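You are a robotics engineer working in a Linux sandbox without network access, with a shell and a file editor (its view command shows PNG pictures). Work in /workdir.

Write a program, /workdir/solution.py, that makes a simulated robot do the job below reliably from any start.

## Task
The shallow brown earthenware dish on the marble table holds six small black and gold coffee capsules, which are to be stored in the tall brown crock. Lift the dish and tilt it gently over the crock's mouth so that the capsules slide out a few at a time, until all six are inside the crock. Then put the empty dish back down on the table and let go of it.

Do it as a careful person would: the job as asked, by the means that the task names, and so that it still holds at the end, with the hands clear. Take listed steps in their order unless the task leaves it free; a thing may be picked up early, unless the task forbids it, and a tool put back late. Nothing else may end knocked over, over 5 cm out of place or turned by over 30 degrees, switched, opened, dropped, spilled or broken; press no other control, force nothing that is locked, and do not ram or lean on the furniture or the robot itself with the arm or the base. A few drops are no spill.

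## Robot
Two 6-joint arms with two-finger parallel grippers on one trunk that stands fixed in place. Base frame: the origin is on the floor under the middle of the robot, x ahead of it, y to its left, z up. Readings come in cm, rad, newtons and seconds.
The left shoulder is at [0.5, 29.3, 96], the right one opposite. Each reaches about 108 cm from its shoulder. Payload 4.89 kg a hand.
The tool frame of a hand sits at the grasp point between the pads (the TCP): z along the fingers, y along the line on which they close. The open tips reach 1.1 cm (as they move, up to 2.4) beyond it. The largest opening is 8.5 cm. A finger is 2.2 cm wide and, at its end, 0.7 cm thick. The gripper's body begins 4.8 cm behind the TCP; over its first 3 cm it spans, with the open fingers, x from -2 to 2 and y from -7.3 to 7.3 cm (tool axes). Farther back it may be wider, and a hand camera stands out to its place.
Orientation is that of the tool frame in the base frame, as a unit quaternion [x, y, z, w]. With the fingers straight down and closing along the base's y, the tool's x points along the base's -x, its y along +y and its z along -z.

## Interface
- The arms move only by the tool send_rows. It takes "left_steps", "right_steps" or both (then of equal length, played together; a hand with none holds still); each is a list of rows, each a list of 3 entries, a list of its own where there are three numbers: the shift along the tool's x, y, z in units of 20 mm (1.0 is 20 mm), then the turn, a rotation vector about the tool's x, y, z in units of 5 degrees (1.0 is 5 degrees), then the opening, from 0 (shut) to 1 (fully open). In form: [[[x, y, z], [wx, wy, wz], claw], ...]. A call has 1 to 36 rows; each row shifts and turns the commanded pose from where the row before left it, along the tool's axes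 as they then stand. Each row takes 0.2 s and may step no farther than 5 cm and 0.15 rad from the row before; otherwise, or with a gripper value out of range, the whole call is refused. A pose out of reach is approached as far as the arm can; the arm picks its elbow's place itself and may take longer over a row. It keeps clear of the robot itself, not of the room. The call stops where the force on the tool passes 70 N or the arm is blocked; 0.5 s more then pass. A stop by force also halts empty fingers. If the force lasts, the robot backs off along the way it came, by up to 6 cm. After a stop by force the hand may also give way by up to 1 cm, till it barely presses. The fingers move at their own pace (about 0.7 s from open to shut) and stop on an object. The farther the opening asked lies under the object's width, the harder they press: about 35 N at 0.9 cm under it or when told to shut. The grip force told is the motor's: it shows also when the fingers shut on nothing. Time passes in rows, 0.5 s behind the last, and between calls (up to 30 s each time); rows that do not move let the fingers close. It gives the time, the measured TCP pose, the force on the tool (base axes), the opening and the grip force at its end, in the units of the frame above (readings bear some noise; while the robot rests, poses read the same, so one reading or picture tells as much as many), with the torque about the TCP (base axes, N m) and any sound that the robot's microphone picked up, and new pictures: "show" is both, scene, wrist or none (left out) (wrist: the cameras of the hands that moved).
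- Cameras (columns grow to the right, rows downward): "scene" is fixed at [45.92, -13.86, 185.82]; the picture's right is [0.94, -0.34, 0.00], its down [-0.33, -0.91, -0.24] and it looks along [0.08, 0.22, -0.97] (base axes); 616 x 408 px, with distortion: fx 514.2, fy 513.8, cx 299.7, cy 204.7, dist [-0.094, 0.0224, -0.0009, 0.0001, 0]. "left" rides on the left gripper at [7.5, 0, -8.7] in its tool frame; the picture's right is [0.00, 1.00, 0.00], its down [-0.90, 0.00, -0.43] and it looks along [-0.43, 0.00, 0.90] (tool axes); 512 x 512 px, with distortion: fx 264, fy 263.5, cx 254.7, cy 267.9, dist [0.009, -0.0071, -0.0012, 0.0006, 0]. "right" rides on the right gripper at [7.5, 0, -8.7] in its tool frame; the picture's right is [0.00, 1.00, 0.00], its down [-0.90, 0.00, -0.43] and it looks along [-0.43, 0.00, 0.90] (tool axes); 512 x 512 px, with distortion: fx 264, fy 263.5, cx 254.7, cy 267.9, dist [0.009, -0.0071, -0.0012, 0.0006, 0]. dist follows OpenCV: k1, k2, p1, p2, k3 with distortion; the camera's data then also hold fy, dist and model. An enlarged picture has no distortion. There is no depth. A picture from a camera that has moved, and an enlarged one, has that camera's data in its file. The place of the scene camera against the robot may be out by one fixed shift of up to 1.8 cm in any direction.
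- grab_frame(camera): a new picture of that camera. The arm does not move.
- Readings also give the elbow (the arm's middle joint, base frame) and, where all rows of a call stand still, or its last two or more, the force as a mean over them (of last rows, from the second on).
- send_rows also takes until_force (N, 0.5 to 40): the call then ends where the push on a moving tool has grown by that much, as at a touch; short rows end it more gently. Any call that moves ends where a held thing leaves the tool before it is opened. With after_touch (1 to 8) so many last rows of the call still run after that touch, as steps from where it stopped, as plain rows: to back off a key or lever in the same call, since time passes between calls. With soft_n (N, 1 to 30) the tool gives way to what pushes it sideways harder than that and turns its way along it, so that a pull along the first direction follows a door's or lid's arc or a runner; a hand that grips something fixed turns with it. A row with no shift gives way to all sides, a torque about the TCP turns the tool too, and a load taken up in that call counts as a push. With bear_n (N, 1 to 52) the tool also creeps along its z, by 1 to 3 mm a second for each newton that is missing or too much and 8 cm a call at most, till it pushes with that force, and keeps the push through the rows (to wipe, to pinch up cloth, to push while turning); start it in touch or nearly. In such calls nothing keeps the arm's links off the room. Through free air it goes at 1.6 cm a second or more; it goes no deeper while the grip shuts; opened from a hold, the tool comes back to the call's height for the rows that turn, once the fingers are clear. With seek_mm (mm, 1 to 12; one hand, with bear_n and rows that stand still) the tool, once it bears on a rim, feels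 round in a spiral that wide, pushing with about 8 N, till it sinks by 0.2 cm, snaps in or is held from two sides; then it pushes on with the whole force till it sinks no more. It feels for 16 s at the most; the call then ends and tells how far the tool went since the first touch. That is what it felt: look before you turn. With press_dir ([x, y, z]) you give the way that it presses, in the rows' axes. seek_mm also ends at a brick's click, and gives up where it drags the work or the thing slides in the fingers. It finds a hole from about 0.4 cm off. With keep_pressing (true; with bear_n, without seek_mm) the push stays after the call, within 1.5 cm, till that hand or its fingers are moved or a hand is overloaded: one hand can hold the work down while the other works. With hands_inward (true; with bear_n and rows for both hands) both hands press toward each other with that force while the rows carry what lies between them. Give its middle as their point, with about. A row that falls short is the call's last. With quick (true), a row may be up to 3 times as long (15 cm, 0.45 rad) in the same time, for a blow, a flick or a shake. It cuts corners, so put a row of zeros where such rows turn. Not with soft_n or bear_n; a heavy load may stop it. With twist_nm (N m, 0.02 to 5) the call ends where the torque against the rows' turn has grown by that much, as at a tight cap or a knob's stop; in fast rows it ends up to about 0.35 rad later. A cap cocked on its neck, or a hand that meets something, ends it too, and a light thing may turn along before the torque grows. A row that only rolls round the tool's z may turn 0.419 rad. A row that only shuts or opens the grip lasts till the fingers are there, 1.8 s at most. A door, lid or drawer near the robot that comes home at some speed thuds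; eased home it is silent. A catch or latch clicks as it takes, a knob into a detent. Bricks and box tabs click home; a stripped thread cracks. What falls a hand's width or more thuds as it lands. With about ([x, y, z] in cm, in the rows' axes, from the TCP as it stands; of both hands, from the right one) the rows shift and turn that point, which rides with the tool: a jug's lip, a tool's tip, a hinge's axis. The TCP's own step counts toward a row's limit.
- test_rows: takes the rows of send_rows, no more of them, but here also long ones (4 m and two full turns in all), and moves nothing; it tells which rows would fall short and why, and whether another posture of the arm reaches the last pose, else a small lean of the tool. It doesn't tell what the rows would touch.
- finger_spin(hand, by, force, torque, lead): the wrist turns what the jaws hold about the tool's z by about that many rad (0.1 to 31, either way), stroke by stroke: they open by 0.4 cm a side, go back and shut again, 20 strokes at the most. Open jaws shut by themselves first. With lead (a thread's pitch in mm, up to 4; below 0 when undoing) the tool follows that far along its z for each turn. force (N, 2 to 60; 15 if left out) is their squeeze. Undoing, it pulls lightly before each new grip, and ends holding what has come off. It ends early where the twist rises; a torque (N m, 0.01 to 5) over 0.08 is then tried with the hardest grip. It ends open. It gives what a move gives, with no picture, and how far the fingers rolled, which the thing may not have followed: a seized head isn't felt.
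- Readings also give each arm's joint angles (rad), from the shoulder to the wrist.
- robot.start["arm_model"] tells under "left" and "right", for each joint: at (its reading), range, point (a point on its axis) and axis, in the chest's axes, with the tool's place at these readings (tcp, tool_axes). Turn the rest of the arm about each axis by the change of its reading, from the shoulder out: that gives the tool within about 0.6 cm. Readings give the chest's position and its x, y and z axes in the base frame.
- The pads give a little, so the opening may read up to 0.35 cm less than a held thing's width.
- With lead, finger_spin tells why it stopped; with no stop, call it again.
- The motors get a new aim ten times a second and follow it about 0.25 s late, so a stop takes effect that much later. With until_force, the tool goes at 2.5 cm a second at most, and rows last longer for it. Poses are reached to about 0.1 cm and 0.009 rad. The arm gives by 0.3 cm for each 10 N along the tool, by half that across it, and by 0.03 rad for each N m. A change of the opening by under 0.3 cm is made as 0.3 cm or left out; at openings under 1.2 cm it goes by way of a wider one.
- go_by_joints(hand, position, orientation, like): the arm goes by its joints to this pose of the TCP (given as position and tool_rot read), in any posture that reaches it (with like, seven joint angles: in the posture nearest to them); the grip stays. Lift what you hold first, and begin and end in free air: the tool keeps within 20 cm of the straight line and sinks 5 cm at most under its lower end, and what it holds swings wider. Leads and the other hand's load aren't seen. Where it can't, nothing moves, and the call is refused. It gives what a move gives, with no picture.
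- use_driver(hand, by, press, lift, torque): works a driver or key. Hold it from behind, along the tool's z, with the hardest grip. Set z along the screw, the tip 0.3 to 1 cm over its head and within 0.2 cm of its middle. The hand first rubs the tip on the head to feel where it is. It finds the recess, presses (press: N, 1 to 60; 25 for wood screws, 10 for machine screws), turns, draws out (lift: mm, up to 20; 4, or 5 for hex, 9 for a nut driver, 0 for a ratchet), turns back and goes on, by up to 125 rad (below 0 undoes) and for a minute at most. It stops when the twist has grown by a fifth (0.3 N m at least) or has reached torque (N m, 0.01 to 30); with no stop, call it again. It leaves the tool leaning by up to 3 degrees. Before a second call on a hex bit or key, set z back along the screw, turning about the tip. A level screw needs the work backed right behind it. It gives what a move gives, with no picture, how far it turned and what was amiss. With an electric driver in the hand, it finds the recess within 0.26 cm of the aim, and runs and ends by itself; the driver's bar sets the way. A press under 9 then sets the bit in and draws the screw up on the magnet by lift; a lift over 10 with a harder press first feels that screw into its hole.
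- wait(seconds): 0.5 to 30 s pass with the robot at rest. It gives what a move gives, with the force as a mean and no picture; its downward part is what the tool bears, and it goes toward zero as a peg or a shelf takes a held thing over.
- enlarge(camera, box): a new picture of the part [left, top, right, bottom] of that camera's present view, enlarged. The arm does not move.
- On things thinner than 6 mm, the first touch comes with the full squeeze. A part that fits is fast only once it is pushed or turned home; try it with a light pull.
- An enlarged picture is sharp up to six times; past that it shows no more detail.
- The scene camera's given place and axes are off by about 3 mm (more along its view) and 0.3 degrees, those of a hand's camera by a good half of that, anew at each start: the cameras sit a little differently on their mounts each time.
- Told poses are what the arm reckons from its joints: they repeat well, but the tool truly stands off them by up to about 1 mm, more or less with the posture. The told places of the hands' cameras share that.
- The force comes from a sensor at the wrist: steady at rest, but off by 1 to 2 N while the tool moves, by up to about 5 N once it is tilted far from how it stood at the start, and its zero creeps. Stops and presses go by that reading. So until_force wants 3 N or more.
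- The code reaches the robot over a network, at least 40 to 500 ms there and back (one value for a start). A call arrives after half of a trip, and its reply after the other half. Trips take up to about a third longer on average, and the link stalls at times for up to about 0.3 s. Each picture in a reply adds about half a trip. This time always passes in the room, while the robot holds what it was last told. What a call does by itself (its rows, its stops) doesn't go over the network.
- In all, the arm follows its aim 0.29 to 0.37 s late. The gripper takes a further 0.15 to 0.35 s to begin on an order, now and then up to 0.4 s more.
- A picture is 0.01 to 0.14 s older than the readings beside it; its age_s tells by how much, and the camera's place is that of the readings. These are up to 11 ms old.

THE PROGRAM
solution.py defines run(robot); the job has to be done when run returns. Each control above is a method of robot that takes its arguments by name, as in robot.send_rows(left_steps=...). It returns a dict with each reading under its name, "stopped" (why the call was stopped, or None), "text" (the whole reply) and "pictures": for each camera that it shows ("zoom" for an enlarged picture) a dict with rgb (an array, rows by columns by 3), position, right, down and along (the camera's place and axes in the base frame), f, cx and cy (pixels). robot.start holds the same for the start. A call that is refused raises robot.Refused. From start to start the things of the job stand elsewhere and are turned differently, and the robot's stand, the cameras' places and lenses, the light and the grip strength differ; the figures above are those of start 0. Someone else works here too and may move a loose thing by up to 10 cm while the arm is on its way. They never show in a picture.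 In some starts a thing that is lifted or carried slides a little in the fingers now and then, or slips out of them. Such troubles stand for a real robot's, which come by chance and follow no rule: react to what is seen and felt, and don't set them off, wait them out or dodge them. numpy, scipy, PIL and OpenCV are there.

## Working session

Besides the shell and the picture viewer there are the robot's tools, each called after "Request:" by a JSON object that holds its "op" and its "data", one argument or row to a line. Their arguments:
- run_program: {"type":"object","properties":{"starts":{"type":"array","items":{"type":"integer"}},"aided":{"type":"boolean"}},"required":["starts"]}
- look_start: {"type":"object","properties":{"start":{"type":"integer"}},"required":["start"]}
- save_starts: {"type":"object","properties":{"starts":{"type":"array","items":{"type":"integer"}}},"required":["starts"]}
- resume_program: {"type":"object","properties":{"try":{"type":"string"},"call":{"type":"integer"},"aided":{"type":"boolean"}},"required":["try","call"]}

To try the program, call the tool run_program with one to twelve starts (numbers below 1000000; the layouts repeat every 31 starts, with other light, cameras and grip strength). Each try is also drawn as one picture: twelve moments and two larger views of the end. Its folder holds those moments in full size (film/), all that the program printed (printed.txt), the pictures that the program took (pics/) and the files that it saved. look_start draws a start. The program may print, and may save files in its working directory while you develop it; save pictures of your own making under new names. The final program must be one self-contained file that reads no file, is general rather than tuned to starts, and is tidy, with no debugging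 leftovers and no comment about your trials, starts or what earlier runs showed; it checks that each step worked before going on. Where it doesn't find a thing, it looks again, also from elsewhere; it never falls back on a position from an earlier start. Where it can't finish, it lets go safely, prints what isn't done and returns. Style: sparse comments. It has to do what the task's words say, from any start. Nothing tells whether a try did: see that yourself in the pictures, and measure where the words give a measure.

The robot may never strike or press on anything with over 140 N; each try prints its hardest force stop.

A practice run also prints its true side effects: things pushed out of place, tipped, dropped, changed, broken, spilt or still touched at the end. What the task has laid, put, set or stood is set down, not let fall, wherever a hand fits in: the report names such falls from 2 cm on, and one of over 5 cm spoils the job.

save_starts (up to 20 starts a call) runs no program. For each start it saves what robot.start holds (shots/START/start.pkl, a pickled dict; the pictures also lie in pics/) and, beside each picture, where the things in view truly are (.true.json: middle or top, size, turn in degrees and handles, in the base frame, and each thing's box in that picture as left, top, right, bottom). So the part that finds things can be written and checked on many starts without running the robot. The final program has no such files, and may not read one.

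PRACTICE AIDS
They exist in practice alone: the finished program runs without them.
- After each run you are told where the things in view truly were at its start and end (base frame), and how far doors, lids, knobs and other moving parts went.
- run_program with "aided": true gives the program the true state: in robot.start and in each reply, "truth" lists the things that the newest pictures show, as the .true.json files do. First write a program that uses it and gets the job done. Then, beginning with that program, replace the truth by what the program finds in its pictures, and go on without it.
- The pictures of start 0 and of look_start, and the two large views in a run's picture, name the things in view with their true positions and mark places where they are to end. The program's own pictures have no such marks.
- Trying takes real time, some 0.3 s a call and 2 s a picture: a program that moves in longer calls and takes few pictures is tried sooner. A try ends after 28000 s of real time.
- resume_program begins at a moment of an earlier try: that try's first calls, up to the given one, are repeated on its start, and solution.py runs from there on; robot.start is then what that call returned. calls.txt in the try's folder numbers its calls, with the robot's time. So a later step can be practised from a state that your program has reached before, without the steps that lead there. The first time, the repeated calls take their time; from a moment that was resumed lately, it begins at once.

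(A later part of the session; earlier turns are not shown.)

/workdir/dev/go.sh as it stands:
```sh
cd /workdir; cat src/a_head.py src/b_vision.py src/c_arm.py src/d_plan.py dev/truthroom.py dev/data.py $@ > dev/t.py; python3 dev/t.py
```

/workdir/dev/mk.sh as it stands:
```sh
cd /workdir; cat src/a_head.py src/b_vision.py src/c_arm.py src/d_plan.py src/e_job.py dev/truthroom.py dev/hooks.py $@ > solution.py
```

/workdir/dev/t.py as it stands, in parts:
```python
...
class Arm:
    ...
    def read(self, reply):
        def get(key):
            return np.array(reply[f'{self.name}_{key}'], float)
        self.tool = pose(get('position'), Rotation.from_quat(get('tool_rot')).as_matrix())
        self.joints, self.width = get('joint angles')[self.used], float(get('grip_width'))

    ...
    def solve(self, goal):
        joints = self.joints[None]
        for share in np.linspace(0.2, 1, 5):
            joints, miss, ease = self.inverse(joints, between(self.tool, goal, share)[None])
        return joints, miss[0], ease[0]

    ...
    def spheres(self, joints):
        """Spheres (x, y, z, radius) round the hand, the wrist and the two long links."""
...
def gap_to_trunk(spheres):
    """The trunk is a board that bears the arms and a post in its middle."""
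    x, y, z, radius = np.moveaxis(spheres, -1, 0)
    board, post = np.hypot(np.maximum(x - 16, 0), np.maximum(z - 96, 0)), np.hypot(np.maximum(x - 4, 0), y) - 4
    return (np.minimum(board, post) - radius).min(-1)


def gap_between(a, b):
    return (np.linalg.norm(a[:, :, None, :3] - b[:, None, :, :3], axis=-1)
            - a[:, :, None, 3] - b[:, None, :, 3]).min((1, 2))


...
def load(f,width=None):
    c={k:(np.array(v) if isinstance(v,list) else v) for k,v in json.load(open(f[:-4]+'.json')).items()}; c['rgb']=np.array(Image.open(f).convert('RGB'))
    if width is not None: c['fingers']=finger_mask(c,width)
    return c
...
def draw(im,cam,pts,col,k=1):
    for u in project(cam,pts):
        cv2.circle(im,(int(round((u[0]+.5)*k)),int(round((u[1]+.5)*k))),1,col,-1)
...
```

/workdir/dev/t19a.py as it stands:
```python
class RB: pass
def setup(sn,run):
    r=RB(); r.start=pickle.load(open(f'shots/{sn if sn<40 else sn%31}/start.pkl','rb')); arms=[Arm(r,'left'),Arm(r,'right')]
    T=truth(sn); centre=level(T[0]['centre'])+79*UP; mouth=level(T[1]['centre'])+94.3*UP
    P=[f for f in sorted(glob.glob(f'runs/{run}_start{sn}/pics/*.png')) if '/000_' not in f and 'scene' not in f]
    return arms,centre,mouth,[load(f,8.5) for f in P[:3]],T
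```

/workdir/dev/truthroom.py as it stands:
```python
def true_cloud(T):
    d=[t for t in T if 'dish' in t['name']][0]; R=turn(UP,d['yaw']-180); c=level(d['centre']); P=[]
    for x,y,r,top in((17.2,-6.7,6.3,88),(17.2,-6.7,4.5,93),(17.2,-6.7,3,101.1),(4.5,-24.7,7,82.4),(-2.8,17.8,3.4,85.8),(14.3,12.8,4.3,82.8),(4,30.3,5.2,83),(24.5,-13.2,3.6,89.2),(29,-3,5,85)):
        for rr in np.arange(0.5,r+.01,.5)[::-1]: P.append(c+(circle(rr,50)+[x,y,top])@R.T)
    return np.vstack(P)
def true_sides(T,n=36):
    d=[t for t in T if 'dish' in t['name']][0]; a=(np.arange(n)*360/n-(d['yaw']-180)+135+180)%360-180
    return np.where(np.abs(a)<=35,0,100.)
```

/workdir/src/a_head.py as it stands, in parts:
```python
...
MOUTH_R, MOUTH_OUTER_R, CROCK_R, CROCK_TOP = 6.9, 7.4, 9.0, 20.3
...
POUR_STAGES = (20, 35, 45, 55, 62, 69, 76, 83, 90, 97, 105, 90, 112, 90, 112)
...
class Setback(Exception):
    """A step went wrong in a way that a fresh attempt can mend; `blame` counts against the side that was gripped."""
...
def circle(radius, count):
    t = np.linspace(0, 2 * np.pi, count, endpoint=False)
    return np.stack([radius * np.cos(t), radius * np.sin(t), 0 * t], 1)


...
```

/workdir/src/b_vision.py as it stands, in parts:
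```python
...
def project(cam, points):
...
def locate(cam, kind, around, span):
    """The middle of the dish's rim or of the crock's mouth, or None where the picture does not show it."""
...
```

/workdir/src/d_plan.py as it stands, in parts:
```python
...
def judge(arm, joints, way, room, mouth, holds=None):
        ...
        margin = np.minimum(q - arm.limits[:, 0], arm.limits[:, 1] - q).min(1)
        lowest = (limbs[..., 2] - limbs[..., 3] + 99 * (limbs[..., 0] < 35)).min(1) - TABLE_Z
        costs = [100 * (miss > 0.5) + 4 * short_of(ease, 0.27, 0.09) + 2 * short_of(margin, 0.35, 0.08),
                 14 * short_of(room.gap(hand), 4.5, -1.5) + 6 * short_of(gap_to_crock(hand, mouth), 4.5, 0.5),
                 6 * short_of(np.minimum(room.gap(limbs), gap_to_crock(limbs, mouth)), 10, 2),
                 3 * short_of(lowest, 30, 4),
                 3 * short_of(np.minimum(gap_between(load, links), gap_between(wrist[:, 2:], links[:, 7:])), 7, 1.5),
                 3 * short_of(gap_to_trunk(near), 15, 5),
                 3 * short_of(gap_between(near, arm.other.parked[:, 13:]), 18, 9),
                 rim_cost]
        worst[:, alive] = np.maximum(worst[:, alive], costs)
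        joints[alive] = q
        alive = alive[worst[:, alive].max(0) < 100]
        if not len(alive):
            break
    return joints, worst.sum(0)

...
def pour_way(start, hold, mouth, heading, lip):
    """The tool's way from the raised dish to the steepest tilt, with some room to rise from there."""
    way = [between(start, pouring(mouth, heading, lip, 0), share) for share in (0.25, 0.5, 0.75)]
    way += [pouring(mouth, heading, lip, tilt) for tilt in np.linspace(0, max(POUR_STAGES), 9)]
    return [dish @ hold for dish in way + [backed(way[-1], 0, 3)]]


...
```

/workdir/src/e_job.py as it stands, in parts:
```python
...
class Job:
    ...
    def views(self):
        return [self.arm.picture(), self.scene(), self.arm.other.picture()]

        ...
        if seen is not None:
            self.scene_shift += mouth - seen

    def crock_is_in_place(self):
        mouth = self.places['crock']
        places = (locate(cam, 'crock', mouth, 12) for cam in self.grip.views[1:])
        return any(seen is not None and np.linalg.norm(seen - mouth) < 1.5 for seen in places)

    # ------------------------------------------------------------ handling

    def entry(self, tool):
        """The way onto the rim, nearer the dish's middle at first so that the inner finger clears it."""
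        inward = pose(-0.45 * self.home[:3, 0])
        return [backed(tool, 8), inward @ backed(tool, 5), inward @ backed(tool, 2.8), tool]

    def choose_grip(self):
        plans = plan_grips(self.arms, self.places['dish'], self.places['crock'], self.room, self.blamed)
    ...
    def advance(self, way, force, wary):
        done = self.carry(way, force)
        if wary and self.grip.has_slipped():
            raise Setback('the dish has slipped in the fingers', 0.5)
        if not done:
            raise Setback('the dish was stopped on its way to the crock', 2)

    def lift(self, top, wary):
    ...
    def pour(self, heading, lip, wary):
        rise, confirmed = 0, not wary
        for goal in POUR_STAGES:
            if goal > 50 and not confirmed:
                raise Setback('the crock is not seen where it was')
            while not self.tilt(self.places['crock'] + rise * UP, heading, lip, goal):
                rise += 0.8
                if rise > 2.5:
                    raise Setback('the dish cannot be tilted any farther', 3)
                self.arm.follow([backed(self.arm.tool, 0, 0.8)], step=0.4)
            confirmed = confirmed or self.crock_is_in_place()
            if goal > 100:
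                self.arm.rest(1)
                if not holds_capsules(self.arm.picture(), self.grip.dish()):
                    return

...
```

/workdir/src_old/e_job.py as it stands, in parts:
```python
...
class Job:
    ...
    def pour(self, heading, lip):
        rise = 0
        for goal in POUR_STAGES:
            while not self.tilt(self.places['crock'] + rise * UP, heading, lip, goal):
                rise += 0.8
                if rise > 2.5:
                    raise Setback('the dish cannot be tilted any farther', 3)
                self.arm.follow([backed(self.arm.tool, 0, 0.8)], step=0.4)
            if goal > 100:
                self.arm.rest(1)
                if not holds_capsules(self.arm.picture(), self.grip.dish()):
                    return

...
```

```bash
cd /workdir; grep -E "^plan|^pour|locate (scene|left|right) crock|belief" runs/027_start40/log.txt | sed -n '14,52p' | cut -c1-110; echo; grep -n -E "^plan|^pour|STOP|short|put_back" runs/027_start36/log.txt | cut -c1-210 | awk '!/test_rows/ || (++n<3)'; awk '/^plan/{n++} n==3' runs/027_start36/log.txt | grep -v test_rows | head -14 | cut -c1-150
```

```text
127.2 locate scene crock score 0.28 sup 0.54 NONE [-0.22  0.44]
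127.2 locate right crock score 0.55 sup 0.66  [0.03 0.32]
175.5 locate left crock score 0.82 sup 0.86  [-0.13  0.37]
175.5 locate scene crock score 0.84 sup 0.88  [-0.11  0.35]
plan left g235 [(-1, 0)] gap 6.0/6.9
pour 75 180
236.1 locate scene crock score 0.20 sup 0.41 NONE [-0.16  0.51]
236.1 locate right crock score 0.05 sup 0.48 NONE [3.93 3.68]
241.1 locate scene crock score 0.04 sup 0.33 NONE [ 7.81 -4.94]
241.1 locate right crock score 0.08 sup 0.31 NONE [-4.58 11.91]
245.1 locate scene crock score 0.05 sup 0.32 NONE [0.21 0.49]
245.1 locate right crock score 0.11 sup 0.32 NONE [ -3.59 -10.82]
294.1 locate left crock score 0.83 sup 0.86  [-0.11  0.35]
294.1 locate scene crock score 0.84 sup 0.89  [-0.13  0.37]
plan left g235 [(-1, 0)] gap 7.5/7.8
pour 70 165
352.2 locate scene crock score 0.04 sup 0.23 NONE [-5.84 -9.13]
352.2 locate right crock score 0.07 sup 0.36 NONE [-3.88 -2.72]
357.2 locate scene crock score 0.07 sup 0.25 NONE [-2.62 -4.86]
357.2 locate right crock score 0.06 sup 0.21 NONE [ -3.64 -10.68]
361.0 locate scene crock score 0.26 sup 0.53 NONE [-0.15  0.41]
361.0 locate right crock score 0.09 sup 0.31 NONE [ -3.63 -11.25]
409.5 locate left crock score 0.83 sup 0.86  [-0.11  0.37]
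409.5 locate scene crock score 0.84 sup 0.88  [-0.11  0.35]
plan left g235 [(-1, 0)] gap 7.0/7.9
pour 85 180
468.9 locate scene crock score 0.03 sup 0.23 NONE [ -3.18 -10.19]
468.9 locate right crock score 0.06 sup 0.41 NONE [0.27 1.35]
473.6 locate scene crock score 0.04 sup 0.31 NONE [ -3.61 -10.84]
473.6 locate right crock score 0.10 sup 0.32 NONE [ 1.38 -0.19]
477.3 locate scene crock score 0.07 sup 0.30 NONE [-2.84  0.9 ]
477.3 locate right crock score 0.09 sup 0.27 NONE [ -3.36 -10.56]
524.6 locate left crock score 0.83 sup 0.86  [-0.13  0.38]
524.6 locate scene crock score 0.84 sup 0.89  [-0.11  0.37]
plan left g235 [(-1, 0)] gap 7.7/7.7
pour 70 165
584.5 locate scene crock score 0.04 sup 0.24 NONE [-5.9  -9.21]
584.5 locate right crock score 0.06 sup 0.36 NONE [-3.93 -2.67]
589.6 locate scene crock score 0.06 sup 0.18 NONE [-3.02 -5.15]

6:plan right g205 [(1, 0)] gap 8.4/7.8
13:plan right g230 [(1, 0)] gap 4.2/3.6
21:pour 310 180
31:put_back
37:   STOPPED stopped in row 14 (right hand): the force on the tool changed by as much as was asked; the commanded pose now lies on the row's line, as far along as the tool got
44:    test_rows right hand would fall short: row 22, 23 (row 22: the arm would meet the robot's body; short by 3.4 cm and 0.157 rad; no clear posture reaches the last pose from here; it does with the tool turn
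45:plan right g235 [(1, 0)] gap 4.1/3.4
52:    send_rows right hand out of reach, approached as far as the arm can: row 18 (row 18: the arm would meet the other arm; short by 0.4 cm and 0.017 rad)
54:put_back
59:   STOPPED stopped in row 14 (right hand): the force on the tool changed by as much as was asked; the commanded pose now lies on the row's line, as far along as the tool got
66:    test_rows right hand would fall short: row 22, 23 (row 22: the arm would meet the robot's body; short by 1.4 cm and 0.07 rad; no clear posture reaches the last pose from here; it does with the tool turne
70:plan right g220 [(1, -20)] gap 4.7/4.2
78:pour 265 165
93:put_back
102:   STOPPED stopped in row 15 (right hand): the force on the tool changed by as much as was asked; the commanded pose now lies on the row's line, as far along as the tool got
plan right g235 [(1, 0)] gap 4.1/3.4
249.6 locate right dish score 0.32 sup 0.56  [0.11 0.11]
257.5 shut g45 w0.95 F[1.2 0.  1.2] sup0.53 slip0.0/0 err[0.03 0.05 0.05] tilt 1/0 inhand[-0.9 -7.4  6. ]
261.4 track g45 w0.95 F[ 1.4 -0.3 -4.1] sup0.52 slip0.2/1 err[-0.1   0.02  0.15] tilt 0/0 inhand[-0.9 -7.4  5.9]
267.8 track g45 w0.95 F[ 1.3 -0.2 -4.2] sup0.53 slip0.3/1 err[-0.21 -0.09  0.2 ] tilt 0/1 inhand[-0.8 -7.4  6. ]
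274.9 track g45 w0.95 F[ 1.4 -0.4 -4.1] sup0.58 slip0.4/1 err[-0.08 -0.06  0.14] tilt 0/0 inhand[-0.9 -7.4  5.8]
290.1 track g44 w0.95 F[ 0.5 -0.6 -5. ] sup0.56 slip0.4/1 err[-0.11  0.01  0.21] tilt 1/0 inhand[-0.9 -7.4  6. ] in 0/6
    send_rows right hand out of reach, approached as far as the arm can: row 18 (row 18: the arm would meet the other arm; short by 0.4 cm and 0.017 r
302.0 track g45 w0.95 F[-0.4 -0.1 -6. ] sup0.47 slip0.3/1 err[-0.04  0.09  0.14] tilt 1/1 inhand[-0.9 -7.5  5.9] in 0/6
put_back
302.0 track g45 w0.95 F[-0.4 -0.1 -6. ] sup0.47 slip0.3/1 err[-0.04  0.09  0.14] tilt 1/1 inhand[-0.9 -7.5  5.9]
316.7 track g45 w0.95 F[ 1.3 -0.3 -3.7] sup0.57 slip0.4/1 err[-0.18 -0.07  0.15] tilt 1/0 inhand[-0.8 -7.4  5.9]
324.4 track g44 w0.95 F[ 1.8 -0.2 -3.9] sup0.54 slip0.3/1 err[-0.18 -0.11  0.18] tilt 0/0 inhand[-0.8 -7.4  6. ]
331.1 track g45 w0.95 F[ 1.8 -0.9 -3.7] sup0.54 slip0.2/1 err[-0.15 -0.08  0.15] tilt 0/0 inhand[-0.8 -7.4  6. ]
```

```bash
cd /workdir; cat > dev/t28.py <<'EOF'
R=pickle.load(open('runs/027_start40/rec.pkl','rb'))
idx=[i for i,r in enumerate(R) if 15<np.degrees(np.arccos(min(1,(r[2]@np.linalg.inv(r[3]))[2,2])))<50][6:15]
ims=[]
for i in idx[:3]+idx[4:7]:
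    tag,cam,tool,hold,T,w=R[i]; m=cam['mouth']; row=[]
    for c in (cam['scene'],cam['idle']):
        im=c['rgb'].copy(); draw(im,c,m+circle(MOUTH_R,20),(0,255,0))
        u=project(c,m).astype(int); h=90 if c is cam['scene'] else 70
        row.append(cv2.resize(cv2.copyMakeBorder(im,h,h,h,h,cv2.BORDER_CONSTANT)[u[1]:u[1]+2*h,u[0]:u[0]+2*h],(220,220)))
    ims.append(np.vstack(row))
Image.fromarray(np.hstack(ims)).save('dev/a.png')
EOF
sh dev/go.sh dev/t28.py
```

```text
(no output)
```

View /workdir/dev/a.png

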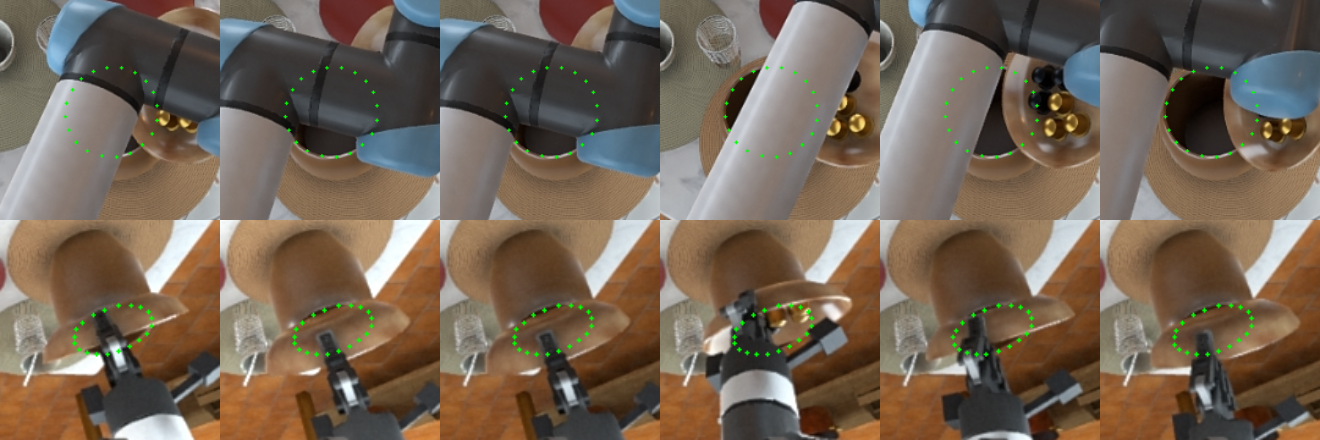

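```bash
cd /workdir; cat > dev/t32.py <<'EOF'
class RB: pass
rb=RB(); rb.start=pickle.load(open('shots/5/start.pkl','rb'))
L,Rr=Arm(rb,'left'),Arm(rb,'right')
for d,k in(('027_start36',None),('021_start41',None),('021_start49',None),('024_start64',0),('024_start53',0),('021_start12',0)):
    R=pickle.load(open(f'runs/{d}/rec.pkl','rb')); out=[]
    for r in R:
        q=Rr.solve(r[2])[0]; Rr.joints=q[0]; Rr.tool=r[2]
        h,w,l=Rr.spheres(q); near=np.concatenate([h,w],1)
        out.append((gap_between(near,L.parked[:,13:])[0],gap_to_trunk(near)[0]))
    out=np.array(out); print(d,np.sort(out[:,0])[:8].round(1),'trunk',out[:,1].min().round(1))
    Rr.read(rb.start)
EOF
sh dev/go.sh dev/t32.py
```

```text
027_start36 [ 9.6  9.6 11.5 13.  16.2 16.4 18.3 18.4] trunk 12.3
021_start41 [ 5.6  5.6  5.6  5.6  6.6  6.6 14.8 18.1] trunk 13.3
021_start49 [ 5.9  5.9  6.2  6.2  7.1  7.1 14.9 16. ] trunk 9.5
024_start64 [11.9 14.8 15.2 17.2 19.4 21.8 22.1 23.5] trunk 12.2
024_start53 [11.3 14.3 14.4 17.7 19.8 22.1 22.4 23.3] trunk 13.5
021_start12 [13.7 19.9 20.8 24.1 26.9 30.5 30.8 32. ] trunk 17.0
```

```bash
cd /workdir; python3 - <<'EOF'
def sub(f,a,b):
    s=open(f).read(); assert s.count(a)==1,(f,a,s.count(a)); open(f,'w').write(s.replace(a,b))
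sub('src/d_plan.py',"[:, 13:]), 18, 9),","[:, len(Arm.HAND):]), 20, 11),")
sub('src/d_plan.py',"for share in (0.25, 0.5, 0.75)]\n    way +=","for share in (0.25, 0.5, 0.7, 0.85)]\n    way +=")
f='src/e_job.py'
s=open(f).read()
i=s.index("    def crock_is_in_place"); j=s.index("    # ------------------------------------------------------------ handling")
s=s[:i]+'''    def watch_crock(self):
        """The arm and the dish may hide the crock, so only a sighting in another place counts."""
        mouth = self.places['crock']
        places = [locate(cam, 'crock', mouth, 12) for cam in self.grip.views[1:]]
        if min((np.linalg.norm(seen - mouth) for seen in places if seen is not None), default=0) > 1.7:
            raise Setback('the crock is not where it was', 1)

'''+s[j:]
open(f,'w').write(s)
sub(f,"""        rise, confirmed = 0, not wary
        for goal in POUR_STAGES:
            if goal > 50 and not confirmed:
                raise Setback('the crock is not seen where it was')
""","""        rise = 0
        for goal in POUR_STAGES:
""")
sub(f,"""            confirmed = confirmed or self.crock_is_in_place()
""","""            if wary and goal < 60:
                self.watch_crock()
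""")
sub(f,"""            raise Setback('the dish has slipped in the fingers', 0.5)
""","""            raise Setback('the dish has slipped in the fingers', 0.5)
        if wary:
            self.watch_crock()
""")
EOF
sh dev/go.sh dev/t19a.py dev/t25.py | cut -c1-90
```

```text
0 right g245 [(-1, -20)] gap 6.0 cost 1.8+2.6 head 155 lip 180 swing 90  4.8s n40
1 left g235 [(-1, 0)] gap 4.9 cost 3.0+0.0 head 70 lip 180 swing 15  5.6s n48
2 right g250 [(-1, -20)] gap 5.0 cost 1.6+3.2 head 205 lip 210 swing 105  4.5s n45
3 left g230 [(-1, 10)] gap 4.6 cost 1.0+0.0 head 65 lip 180 swing 15  7.2s n58
4 right g200 [(1, 0)] gap 11.5 cost 1.5+1.1 head 305 lip 180 swing -75  4.8s n36
5 right g240 [(-1, 0)] gap 4.1 cost 1.1+3.6 head 120 lip 180 swing 60  4.8s n40
6 right g220 [(1, 0)] gap 5.8 cost 1.2+0.5 head 280 lip 180 swing -120  5.2s n39
7 right g250 [(-1, -20)] gap 5.1 cost 1.7+2.1 head 160 lip 195 swing 75  4.3s n39
8 right g220 [(1, 0)] gap 5.7 cost 1.3+1.8 head 295 lip 180 swing -105  4.6s n38
9 left g220 [(-1, 10)] gap 6.9 cost 3.0+0.3 head 85 lip 180 swing 45  5.7s n54
10 left g235 [(-1, 0)] gap 5.0 cost 3.0+0.0 head 70 lip 180 swing 15  4.9s n48
11 right g205 [(1, -10)] gap 7.9 cost 1.4+1.8 head 265 lip 165 swing -105  4.1s n40
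12 right g215 [(1, 0)] gap 7.0 cost 1.4+0.9 head 290 lip 180 swing -105  4.9s n38
13 right g205 [(1, 0)] gap -0.4 cost 11.1+7.6 head 280 lip 120 swing -45  3.0s n21
14 right g225 [(1, 0)] gap 4.3 cost 1.2+0.7 head 285 lip 180 swing -120  4.5s n38
15 right g255 [(-1, -20)] gap 4.0 cost 1.7+1.9 head 165 lip 195 swing 75  4.0s n40
16 left g235 [(-1, 0)] gap 5.2 cost 2.7+0.8 head 85 lip 180 swing 30  4.4s n53
17 left g235 [(-1, 0)] gap 4.7 cost 3.2+0.0 head 70 lip 180 swing 15  4.6s n48
18 left g230 [(-1, 0)] gap 6.4 cost 3.3+0.4 head 80 lip 180 swing 30  4.5s n52
19 right g215 [(1, 0)] gap 7.2 cost 1.4+1.0 head 290 lip 180 swing -105  4.2s n38
20 right g220 [(-1, 20)] gap 5.2 cost 1.1+3.3 head 355 lip 150 swing -15  4.0s n42
21 right g225 [(1, 0)] gap 4.6 cost 1.2+0.8 head 300 lip 180 swing -105  4.1s n37
22 right g235 [(-1, -10)] gap 6.4 cost 1.4+3.9 head 175 lip 195 swing 105  4.2s n43
23 left g220 [(-1, 10)] gap 7.0 cost 4.5+0.0 head 55 lip 180 swing 15  4.8s n48
24 right g245 [(1, -10)] gap 9.7 cost 1.2+1.8 head 305 lip 165 swing -105  3.7s n36
25 right g225 [(1, 0)] gap 4.4 cost 1.0+0.4 head 300 lip 180 swing -105  4.6s n36
26 right g215 [(1, 0)] gap 7.0 cost 1.3+0.6 head 290 lip 180 swing -105  4.6s n38
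27 right g245 [(-1, -20)] gap 6.0 cost 1.8+2.6 head 170 lip 195 swing 90  4.8s n41
28 left g235 [(-1, 0)] gap 5.0 cost 3.3+0.0 head 55 lip 180 swing 0  4.6s n50
29 right g240 [(1, -10)] gap 11.4 cost 1.5+1.7 head 300 lip 180 swing -120  3.3s n36
30 right g240 [(1, -10)] gap 11.4 cost 1.5+1.7 head 300 lip 180 swing -120  3.4s n36
```

```bash
cd /workdir && cat src/a_head.py src/b_vision.py src/c_arm.py src/d_plan.py src/e_job.py > solution.py && wc solution.py && cat src/a_head.py src/b_vision.py
```

```text
  973  5604 46352 solution.py
"""Pour the coffee capsules from the earthenware dish into the crock and put the dish back."""
import itertools

import cv2
import numpy as np
from scipy import ndimage
from scipy.spatial import cKDTree
from scipy.spatial.transform import Rotation

UP = np.array([0.0, 0.0, 1.0])

# Sizes in cm. The dish's frame sits in the middle of its rim, z up and x towards the grip.
TABLE_Z = 74.0
DISH_R, DISH_TOP = 10.65, 5.0
BEND_R, BEND_DEPTH = 10.0, 2.5
DISH_PROFILE = np.array([(0, -4.4), (7.5, -4.4), (10.0, -2.5), (10.75, -0.2), (10.6, 0), (0, 0)])
MOUTH_R, MOUTH_OUTER_R, CROCK_R, CROCK_TOP = 6.9, 7.4, 9.0, 20.3

# The fingers reach past the bend of the wall, which gives a three-point hold.
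GRIP_POINT = np.array([9.9, 0.0, -1.5])
GRIP_LEAN = 36
GRIP_OPENING = 0.28

LIP_BACK = 2.0
POUR_GAP = 1.2
CARRY_GAP = 3.0
POUR_STAGES = (20, 35, 45, 55, 62, 69, 76, 83, 90, 97, 105, 90, 112, 90, 112)

ATTEMPTS, WARY_ATTEMPTS = 9, 6
EYE_Z, TRAVEL_Z = 133, 110
HEIGHTS = {'dish': TABLE_Z + DISH_TOP, 'crock': TABLE_Z + CROCK_TOP}
LEAST_SCORE = {'dish': 0.2, 'crock': 0.3}
VIEW_WEIGHTS = (1.5, 1.1, 0.9)

CAMERA_AT = np.array([7.5, 0.0, -8.7])
CAMERA_AXES = np.array([[0, -0.9026, -0.4304], [1, 0, 0], [0, -0.4304, 0.9026]])


class Setback(Exception):
    """A step went wrong in a way that a fresh attempt can mend; `blame` counts against the side that was gripped."""

    def __init__(self, reason, blame=0):
        super().__init__(reason)
        self.blame = blame


class Trouble(Exception):
    """The job cannot be finished."""


# ---------------------------------------------------------------- geometry

def unit(v):
    v = np.asarray(v, float)
    return v / np.linalg.norm(v, axis=-1, keepdims=True)


def level(v):
    return np.asarray(v, float) * [1, 1, 0]


def turn(axis, degrees):
    return Rotation.from_rotvec(np.multiply.outer(np.radians(degrees), axis)).as_matrix()


def pose(position=(0, 0, 0), axes=np.eye(3)):
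    position, axes = np.asarray(position, float), np.asarray(axes, float)
    out = np.zeros(np.broadcast_shapes(position.shape[:-1], axes.shape[:-2]) + (4, 4))
    out[..., :3, :3], out[..., :3, 3], out[..., 3, 3] = axes, position, 1
    return out


def place(frame, points):
    return np.asarray(points, float) @ np.swapaxes(frame[..., :3, :3], -1, -2) + frame[..., None, :3, 3]


def between(a, b, share):
    spin = Rotation.from_matrix(b[..., :3, :3] @ np.swapaxes(a[..., :3, :3], -1, -2)).as_rotvec()
    return pose(a[..., :3, 3] * (1 - share) + b[..., :3, 3] * share,
                Rotation.from_rotvec(spin * share).as_matrix() @ a[..., :3, :3])


def apart(a, b):
    return np.linalg.norm(a[:3, 3] - b[:3, 3]), Rotation.from_matrix(a[:3, :3].T @ b[:3, :3]).magnitude()


def bearing(frame):
    return np.degrees(np.arctan2(frame[..., 1, 0], frame[..., 0, 0]))


def circle(radius, count):
    t = np.linspace(0, 2 * np.pi, count, endpoint=False)
    return np.stack([radius * np.cos(t), radius * np.sin(t), 0 * t], 1)


def gap_to_dish(points):
    q = np.stack([np.hypot(points[..., 0], points[..., 1]), points[..., 2]], -1)[..., None, :] - DISH_PROFILE[:-1]
    edge = np.diff(DISH_PROFILE, axis=0)
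    along = np.clip((q * edge).sum(-1) / (edge * edge).sum(-1), 0, 1)
    gap = np.linalg.norm(q - along[..., None] * edge, axis=-1).min(-1)
    inside = (edge[:, 0] * q[..., 1] - edge[:, 1] * q[..., 0] > 0).all(-1)
    return np.where(inside, -gap, gap)


def lip_height(tilt):
    """The lowest height of the pouring lip over the mouth at which the dish stays clear of the crock."""
    mouth = np.vstack([circle(MOUTH_R, 60), circle(MOUTH_OUTER_R, 60)])
    axes, heights = turn([0, 1, 0], tilt), np.arange(9, -3, -0.05)
    centres = np.outer(heights, UP) - [LIP_BACK, 0, 0] - axes[:, 0] * DISH_R
    clear = gap_to_dish((mouth - centres[:, None]) @ axes).min(1) >= POUR_GAP
    return heights[np.argmin(clear) - 1]


LIP_TILTS = np.arange(0, 131, 10)
LIP_HEIGHTS = np.array([lip_height(t) for t in LIP_TILTS]) + (CARRY_GAP - POUR_GAP) * np.clip(1 - LIP_TILTS / 40, 0, 1)


def pouring(mouth, heading, lip, tilt):
    """The dish's pose when it pours towards `heading` over the rim point that lies `lip` degrees from the grip."""
    at = pose([-LIP_BACK, 0, np.interp(tilt, LIP_TILTS, LIP_HEIGHTS)], turn([0, 1, 0], tilt))
    return pose(mouth, turn(UP, heading)) @ at @ pose([-DISH_R, 0, 0], turn(UP, -np.asarray(lip)))


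def grip_frame(side, slant):
    """The tool in the dish's frame; `side` puts the camera left or right, `slant` swings the hand along the rim."""
    upright = np.array([[0, side, 0], [side, 0, 0], [0, 0, -1]], float)
    return pose(GRIP_POINT, turn([0, 1, 0], GRIP_LEAN) @ upright @ turn([0, 1, 0], slant))


def camera_pose(eye, target, above_centre=14):
    """A tool pose that shows the target above the fingers in the hand camera's picture."""
    sight = unit(np.asarray(target) - eye)
    right = unit(np.cross(UP, sight + [0.15, 0, 0]))
    right = unit(right - sight * (right @ sight))
    along = turn(right, -above_centre) @ sight
    axes = Rotation.from_matrix(np.column_stack([right, np.cross(along, right), along]) @ CAMERA_AXES.T).as_matrix()
    return pose(eye - axes @ CAMERA_AT, axes)


# ---------------------------------------------------------------- vision

def project(cam, points):
    d = np.asarray(points, float) - cam['position']
    depth = d @ cam['along']
    depth = np.where(depth > 1, depth, np.nan)
    x, y = d @ cam['right'] / depth, d @ cam['down'] / depth
    k1, k2, p1, p2, k3 = cam['dist'] if cam.get('dist') is not None else (0,) * 5
    r2 = x * x + y * y
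    k = np.where(r2 < 2.5, 1 + r2 * (k1 + r2 * (k2 + r2 * k3)), np.nan)
    u = x * k + 2 * p1 * x * y + p2 * (r2 + 2 * x * x)
    v = y * k + p1 * (r2 + 2 * y * y) + 2 * p2 * x * y
    return np.nan_to_num(np.stack([cam['cx'] + cam['f'] * u, cam['cy'] + cam.get('fy', cam['f']) * v], -1), nan=-1e4)


def sample(image, uv):
    uv = uv.astype(np.float32)
    return cv2.remap(image, uv[..., 0], uv[..., 1], cv2.INTER_LINEAR,
                     borderMode=cv2.BORDER_CONSTANT, borderValue=(np.nan,) * 4)


def blur(image, sigma):
    return cv2.GaussianBlur(image.astype(np.float32), (0, 0), sigma)


def tone(cam, sigma=0.8):
    """Log brightness per colour, NaN where the camera's own fingers are."""
    image = np.log(blur(cam['rgb'], sigma) + 20)
    if 'fingers' in cam:
        image[cam['fingers']] = np.nan
    return image


def finger_mask(cam, width):
    d, top = 11 * width, 281 + 0.24 * width ** 2
    half = np.array([(d - 6, 428), (d - 6, top), (d + 24, top), (d + 50, top + 45), (d + 110, top + 55),
                     (260, top + 140 - 4 * width), (260, 520)])
    outline = np.vstack([half, half[::-1] * [-1, 1]]) + [cam['cx'], 0]
    return cv2.fillPoly(np.zeros(cam['rgb'].shape[:2], np.uint8), [outline.astype(np.int32)], 1) > 0


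def find_round(cam, kind, around, span):
    """The best place for the dish's rim or the crock's mouth within `span` of `around`, and its score."""
    cell, radius = 0.35, DISH_R if kind == 'dish' else MOUTH_R
    s = np.arange(-span - radius - 2, span + radius + 2, cell)
    grid = around + np.stack([*np.meshgrid(s, s), np.zeros((len(s), len(s)))], -1)
    top = sample(tone(cam), project(cam, grid))
    slope = np.gradient(top, axis=1) + 1j * np.gradient(top, axis=0)
    edges = np.nan_to_num((slope * slope).mean(-1))
    edges /= np.abs(edges) + 0.06 ** 2
    k = np.arange(-int(radius / cell) - 6, int(radius / cell) + 7) * cell
    offset = k[None] + 1j * k[:, None]
    r = np.abs(offset) + 1e-6

    def band(at, width):
        weights = np.exp(-((r - at) / width) ** 2)
        return weights / weights.sum()

    def total(image, kernel):
        return cv2.filter2D(np.nan_to_num(image).astype(np.float32), -1, kernel.astype(np.float32),
                            borderType=cv2.BORDER_CONSTANT)

    def mean(image, kernel):
        return total(image, kernel) / np.maximum(total(np.isfinite(grey), kernel), 0.3)

    grey = top.mean(-1)
    brown = np.clip(np.minimum(top[..., 0] - top[..., 2], 2 * (top[..., 0] - top[..., 1])) / 0.2, 0, 1)
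    if kind == 'dish':
        # The inner ring is taken off so that the rings of a woven mat do not count.
        ring = band(radius, 0.35) - 0.5 * band(radius - 1.7, 0.6)
        spots = mean(grey, band(0, 4)) - grey > 0.5
        looks = mean(brown, band(8.5, 1.2)) ** 2 * (0.6 + 0.4 * np.clip(mean(spots, band(3, 4)) / 0.04, 0, 1))
    else:
        ring = band(radius, 0.35)
        darker = np.clip((mean(grey, band(7.8, 0.5)) - mean(grey, band(5.8, 0.6))) / 0.6, 0, 1)
        looks = darker * np.clip(mean(brown, band(8, 0.6)) * 1.4 - 0.2, 0, 1)
    ring = ring * (offset / r) ** 2
    score = (total(edges.real, ring.real) + total(edges.imag, ring.imag)) * looks
    score[np.linalg.norm(grid - around, axis=-1) > span] = 0
    best = np.unravel_index(score.argmax(), score.shape)
    return grid[best], float(score[best])


def outline(kind, eye):
    """Rings along which the dish or the crock's mouth shows edges when seen from `eye`, with a weight per point."""
    out = circle(1, 96)
    if kind == 'crock':
        return MOUTH_R * out[None], np.full((1, 96), 1 / 96)
    bend = BEND_R * out - BEND_DEPTH * UP
    wall_seen = np.clip((unit(eye - bend) * unit(out - 0.31 * UP)).sum(1) / 0.2, 0, 1)
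    weights = np.stack([np.ones(96), wall_seen])
    return np.stack([DISH_R * out, bend]), weights / weights.sum()


def edge_support(cam, slopes, rings, weights, frames, kind):
    """How well the rings lie along the picture's edges, for each of a batch of frames."""
    uv = project(cam, place(frames, rings.reshape(-1, 3))).reshape(len(frames), *rings.shape[:2], 2)
    t = unit(np.roll(uv, -1, 2) - np.roll(uv, 1, 2) + 1e-9)[:, weights > 0]
    dx, dy = (sample(slope, uv[:, weights > 0]) for slope in slopes)
    across, along = dx * t[..., 1:] - dy * t[..., :1], dx * t[..., :1] + dy * t[..., 1:]
    if kind == 'crock':
        across = np.maximum(-across, 0)
    edge = np.maximum(np.linalg.norm(across, axis=-1) - np.linalg.norm(along, axis=-1), 0)
    return np.nan_to_num(edge / (edge + 0.05), nan=0.2) @ weights[weights > 0]


def fit_outline(cams, kind, frame, spread, joint=np.eye(4)):
    """Moves a frame by about `spread` (cm, degrees; in the joint's axes) till the outline lies on the pictures' edges.

    Gives the new frame, its support from the edges, and the support that the old one had.
    """
    rng = np.random.default_rng(0)
    spread, rest = np.asarray(spread, float), np.linalg.inv(joint) @ frame

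    def moved(x):
        return joint @ pose(x[..., :3], Rotation.from_rotvec(x[..., 3:], degrees=True).as_matrix()) @ rest

    def support(tries):
        eyes, frames = place(np.linalg.inv(moved(x)), [cam['position'] for cam in cams]), moved(tries)
        each = [edge_support(cam, slope, *outline(kind, eye), frames, kind)
                for cam, slope, eye in zip(cams, slopes, eyes)]
        return np.average(each, axis=0, weights=VIEW_WEIGHTS[:len(cams)])

    x, cloud = np.zeros(6), rng.normal(size=(1500, 6)) * spread
    for sigma in (2.5, 1.5, 0.9):
        slopes = [np.gradient(tone(cam, sigma) * sigma, axis=(1, 0)) for cam in cams]
        for _ in range(4):
            score = support(cloud) - 0.004 * ((cloud / (spread + 1e-9)) ** 2).sum(1)
            elite = cloud[np.argsort(-score)[:30]]
            x = elite[:8].mean(0)
            step = (elite[rng.integers(30, size=300)] - elite[rng.integers(30, size=300)]) * 0.5
            cloud = elite[rng.integers(30, size=300)] + step + rng.normal(size=(300, 6)) * spread * 0.02 * sigma
            cloud[:30] = elite
    return (moved(x), *support(np.stack([x, 0 * x])))


def locate(cam, kind, around, span):
    """The middle of the dish's rim or of the crock's mouth, or None where the picture does not show it."""
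    rough, score = find_round(cam, kind, around, span)
    if score < LEAST_SCORE[kind]:
        return None
    frame, support, _ = fit_outline([cam], kind, pose(rough), [0.5, 0.5, 0, 0, 0, 0])
    return frame[:3, 3] if support > 0.4 else None


def holds_capsules(cam, dish):
    """Black and gold both make sharp edges that are darker in blue than the dish, which glare and shade do not."""
    blue = tone(cam, 1.2)[..., 2]
    rim = project(cam, place(dish, circle(DISH_R - 1.2, 48))).astype(np.int32)
    inside = cv2.fillPoly(np.zeros(blue.shape, np.uint8), [rim], 1) * np.isfinite(blue)
    inside = cv2.erode(inside, np.ones((5, 5))) > 0
    if not inside.any():
        return False
    slope = np.hypot(*np.gradient(np.minimum(blue, np.percentile(blue[inside], 30))))
    return (slope[inside] > 0.1).sum() * np.linalg.norm(dish[:3, 3] - cam['position']) / cam['f'] > 15


def crock_floor(cam, mouth):
    rings = np.stack([circle(radius, 48) for radius in np.arange(1, 6.1, 0.5)])
    return sample(tone(cam, 1.2), project(cam, level(mouth) + (TABLE_Z + 2) * UP + rings)).mean(-1)


def shows_strays(before, after, centre, mouth):
    """Whether a dark spot has turned up near the crock, outside its mouth and the dish."""
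    def disc(middle, radius):
        edge = project(after, middle + circle(radius, 48)).astype(np.int32)
        return cv2.fillPoly(np.zeros(after['rgb'].shape[:2], np.uint8), [edge], 1) > 0

    darker = (tone(before, 1.5) - tone(after, 1.5))[..., 2]
    spots = (darker - np.median(darker) > 0.5) & disc(level(mouth) + TABLE_Z * UP, 28)
    spots &= ~disc(centre, DISH_R + 3) & ~disc(mouth, MOUTH_R + 2.5)
    return ndimage.binary_erosion(spots, np.ones((5, 5))).any()


def standing_things(views):
    """Points of whatever stands above the table, matched between three views by sweeping level planes."""
    def detail(cam):
        image = tone(dict(rgb=cam['rgb']), 0.7)
        image -= blur(image, 4)
        image[cam['fingers']] = np.nan
        return image

    def energy(image):
        return blur(np.einsum('ijk,ijk->ij', image, image), 2.5)

    first, images = views[0], [detail(cam) for cam in views]
    base = images[0][:380]
    pixels = np.stack(np.meshgrid(np.arange(base.shape[1]), np.arange(base.shape[0])), -1).astype(np.float32)
    lens = np.array([[first['f'], 0, first['cx']], [0, first['fy'], first['cy']], [0, 0, 1]])
    xy = cv2.undistortPoints(pixels.reshape(-1, 1, 2), lens, np.array(first['dist'], float)).reshape(pixels.shape)
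    rays = xy[..., :1] * first['right'] + xy[..., 1:] * first['down'] + first['along']
    rays /= np.maximum(-rays[..., 2:], 0.2)
    above = first['position'][2] - TABLE_Z
    drops = 1 / np.linspace(1 / (above + 80), 1 / (above - 31), 90)
    texture, costs = energy(base) + 0.002, []
    for drop in drops:
        points = first['position'] + rays * drop
        others = [sample(image, project(cam, points)) for cam, image in zip(views[1:], images[1:])]
        misfits = [(energy(base - other) + 0.002) / (texture + energy(other)) for other in others]
        costs.append(np.nan_to_num(np.maximum(*misfits), nan=1))
    costs = np.array(costs)
    best, drop = costs.min(0), drops[costs.argmin(0)]
    sure = (drop < above - 2.5) & (best < 0.5) & (costs[drops > above - 1.5].min(0) > best + 0.35)

    # Chance matches make only small patches.
    sights = (rays * drop[..., None])[sure][::3]
    areas = 3 * (sights @ first['along'] / first['f']) ** 2
    cloud = cKDTree(sights * [1, 1, 1.6])
    patches = np.array([areas[near].sum() for near in cloud.query_ball_point(cloud.data, 4.0)])
    return first['position'] + sights[patches > 5.5]
```

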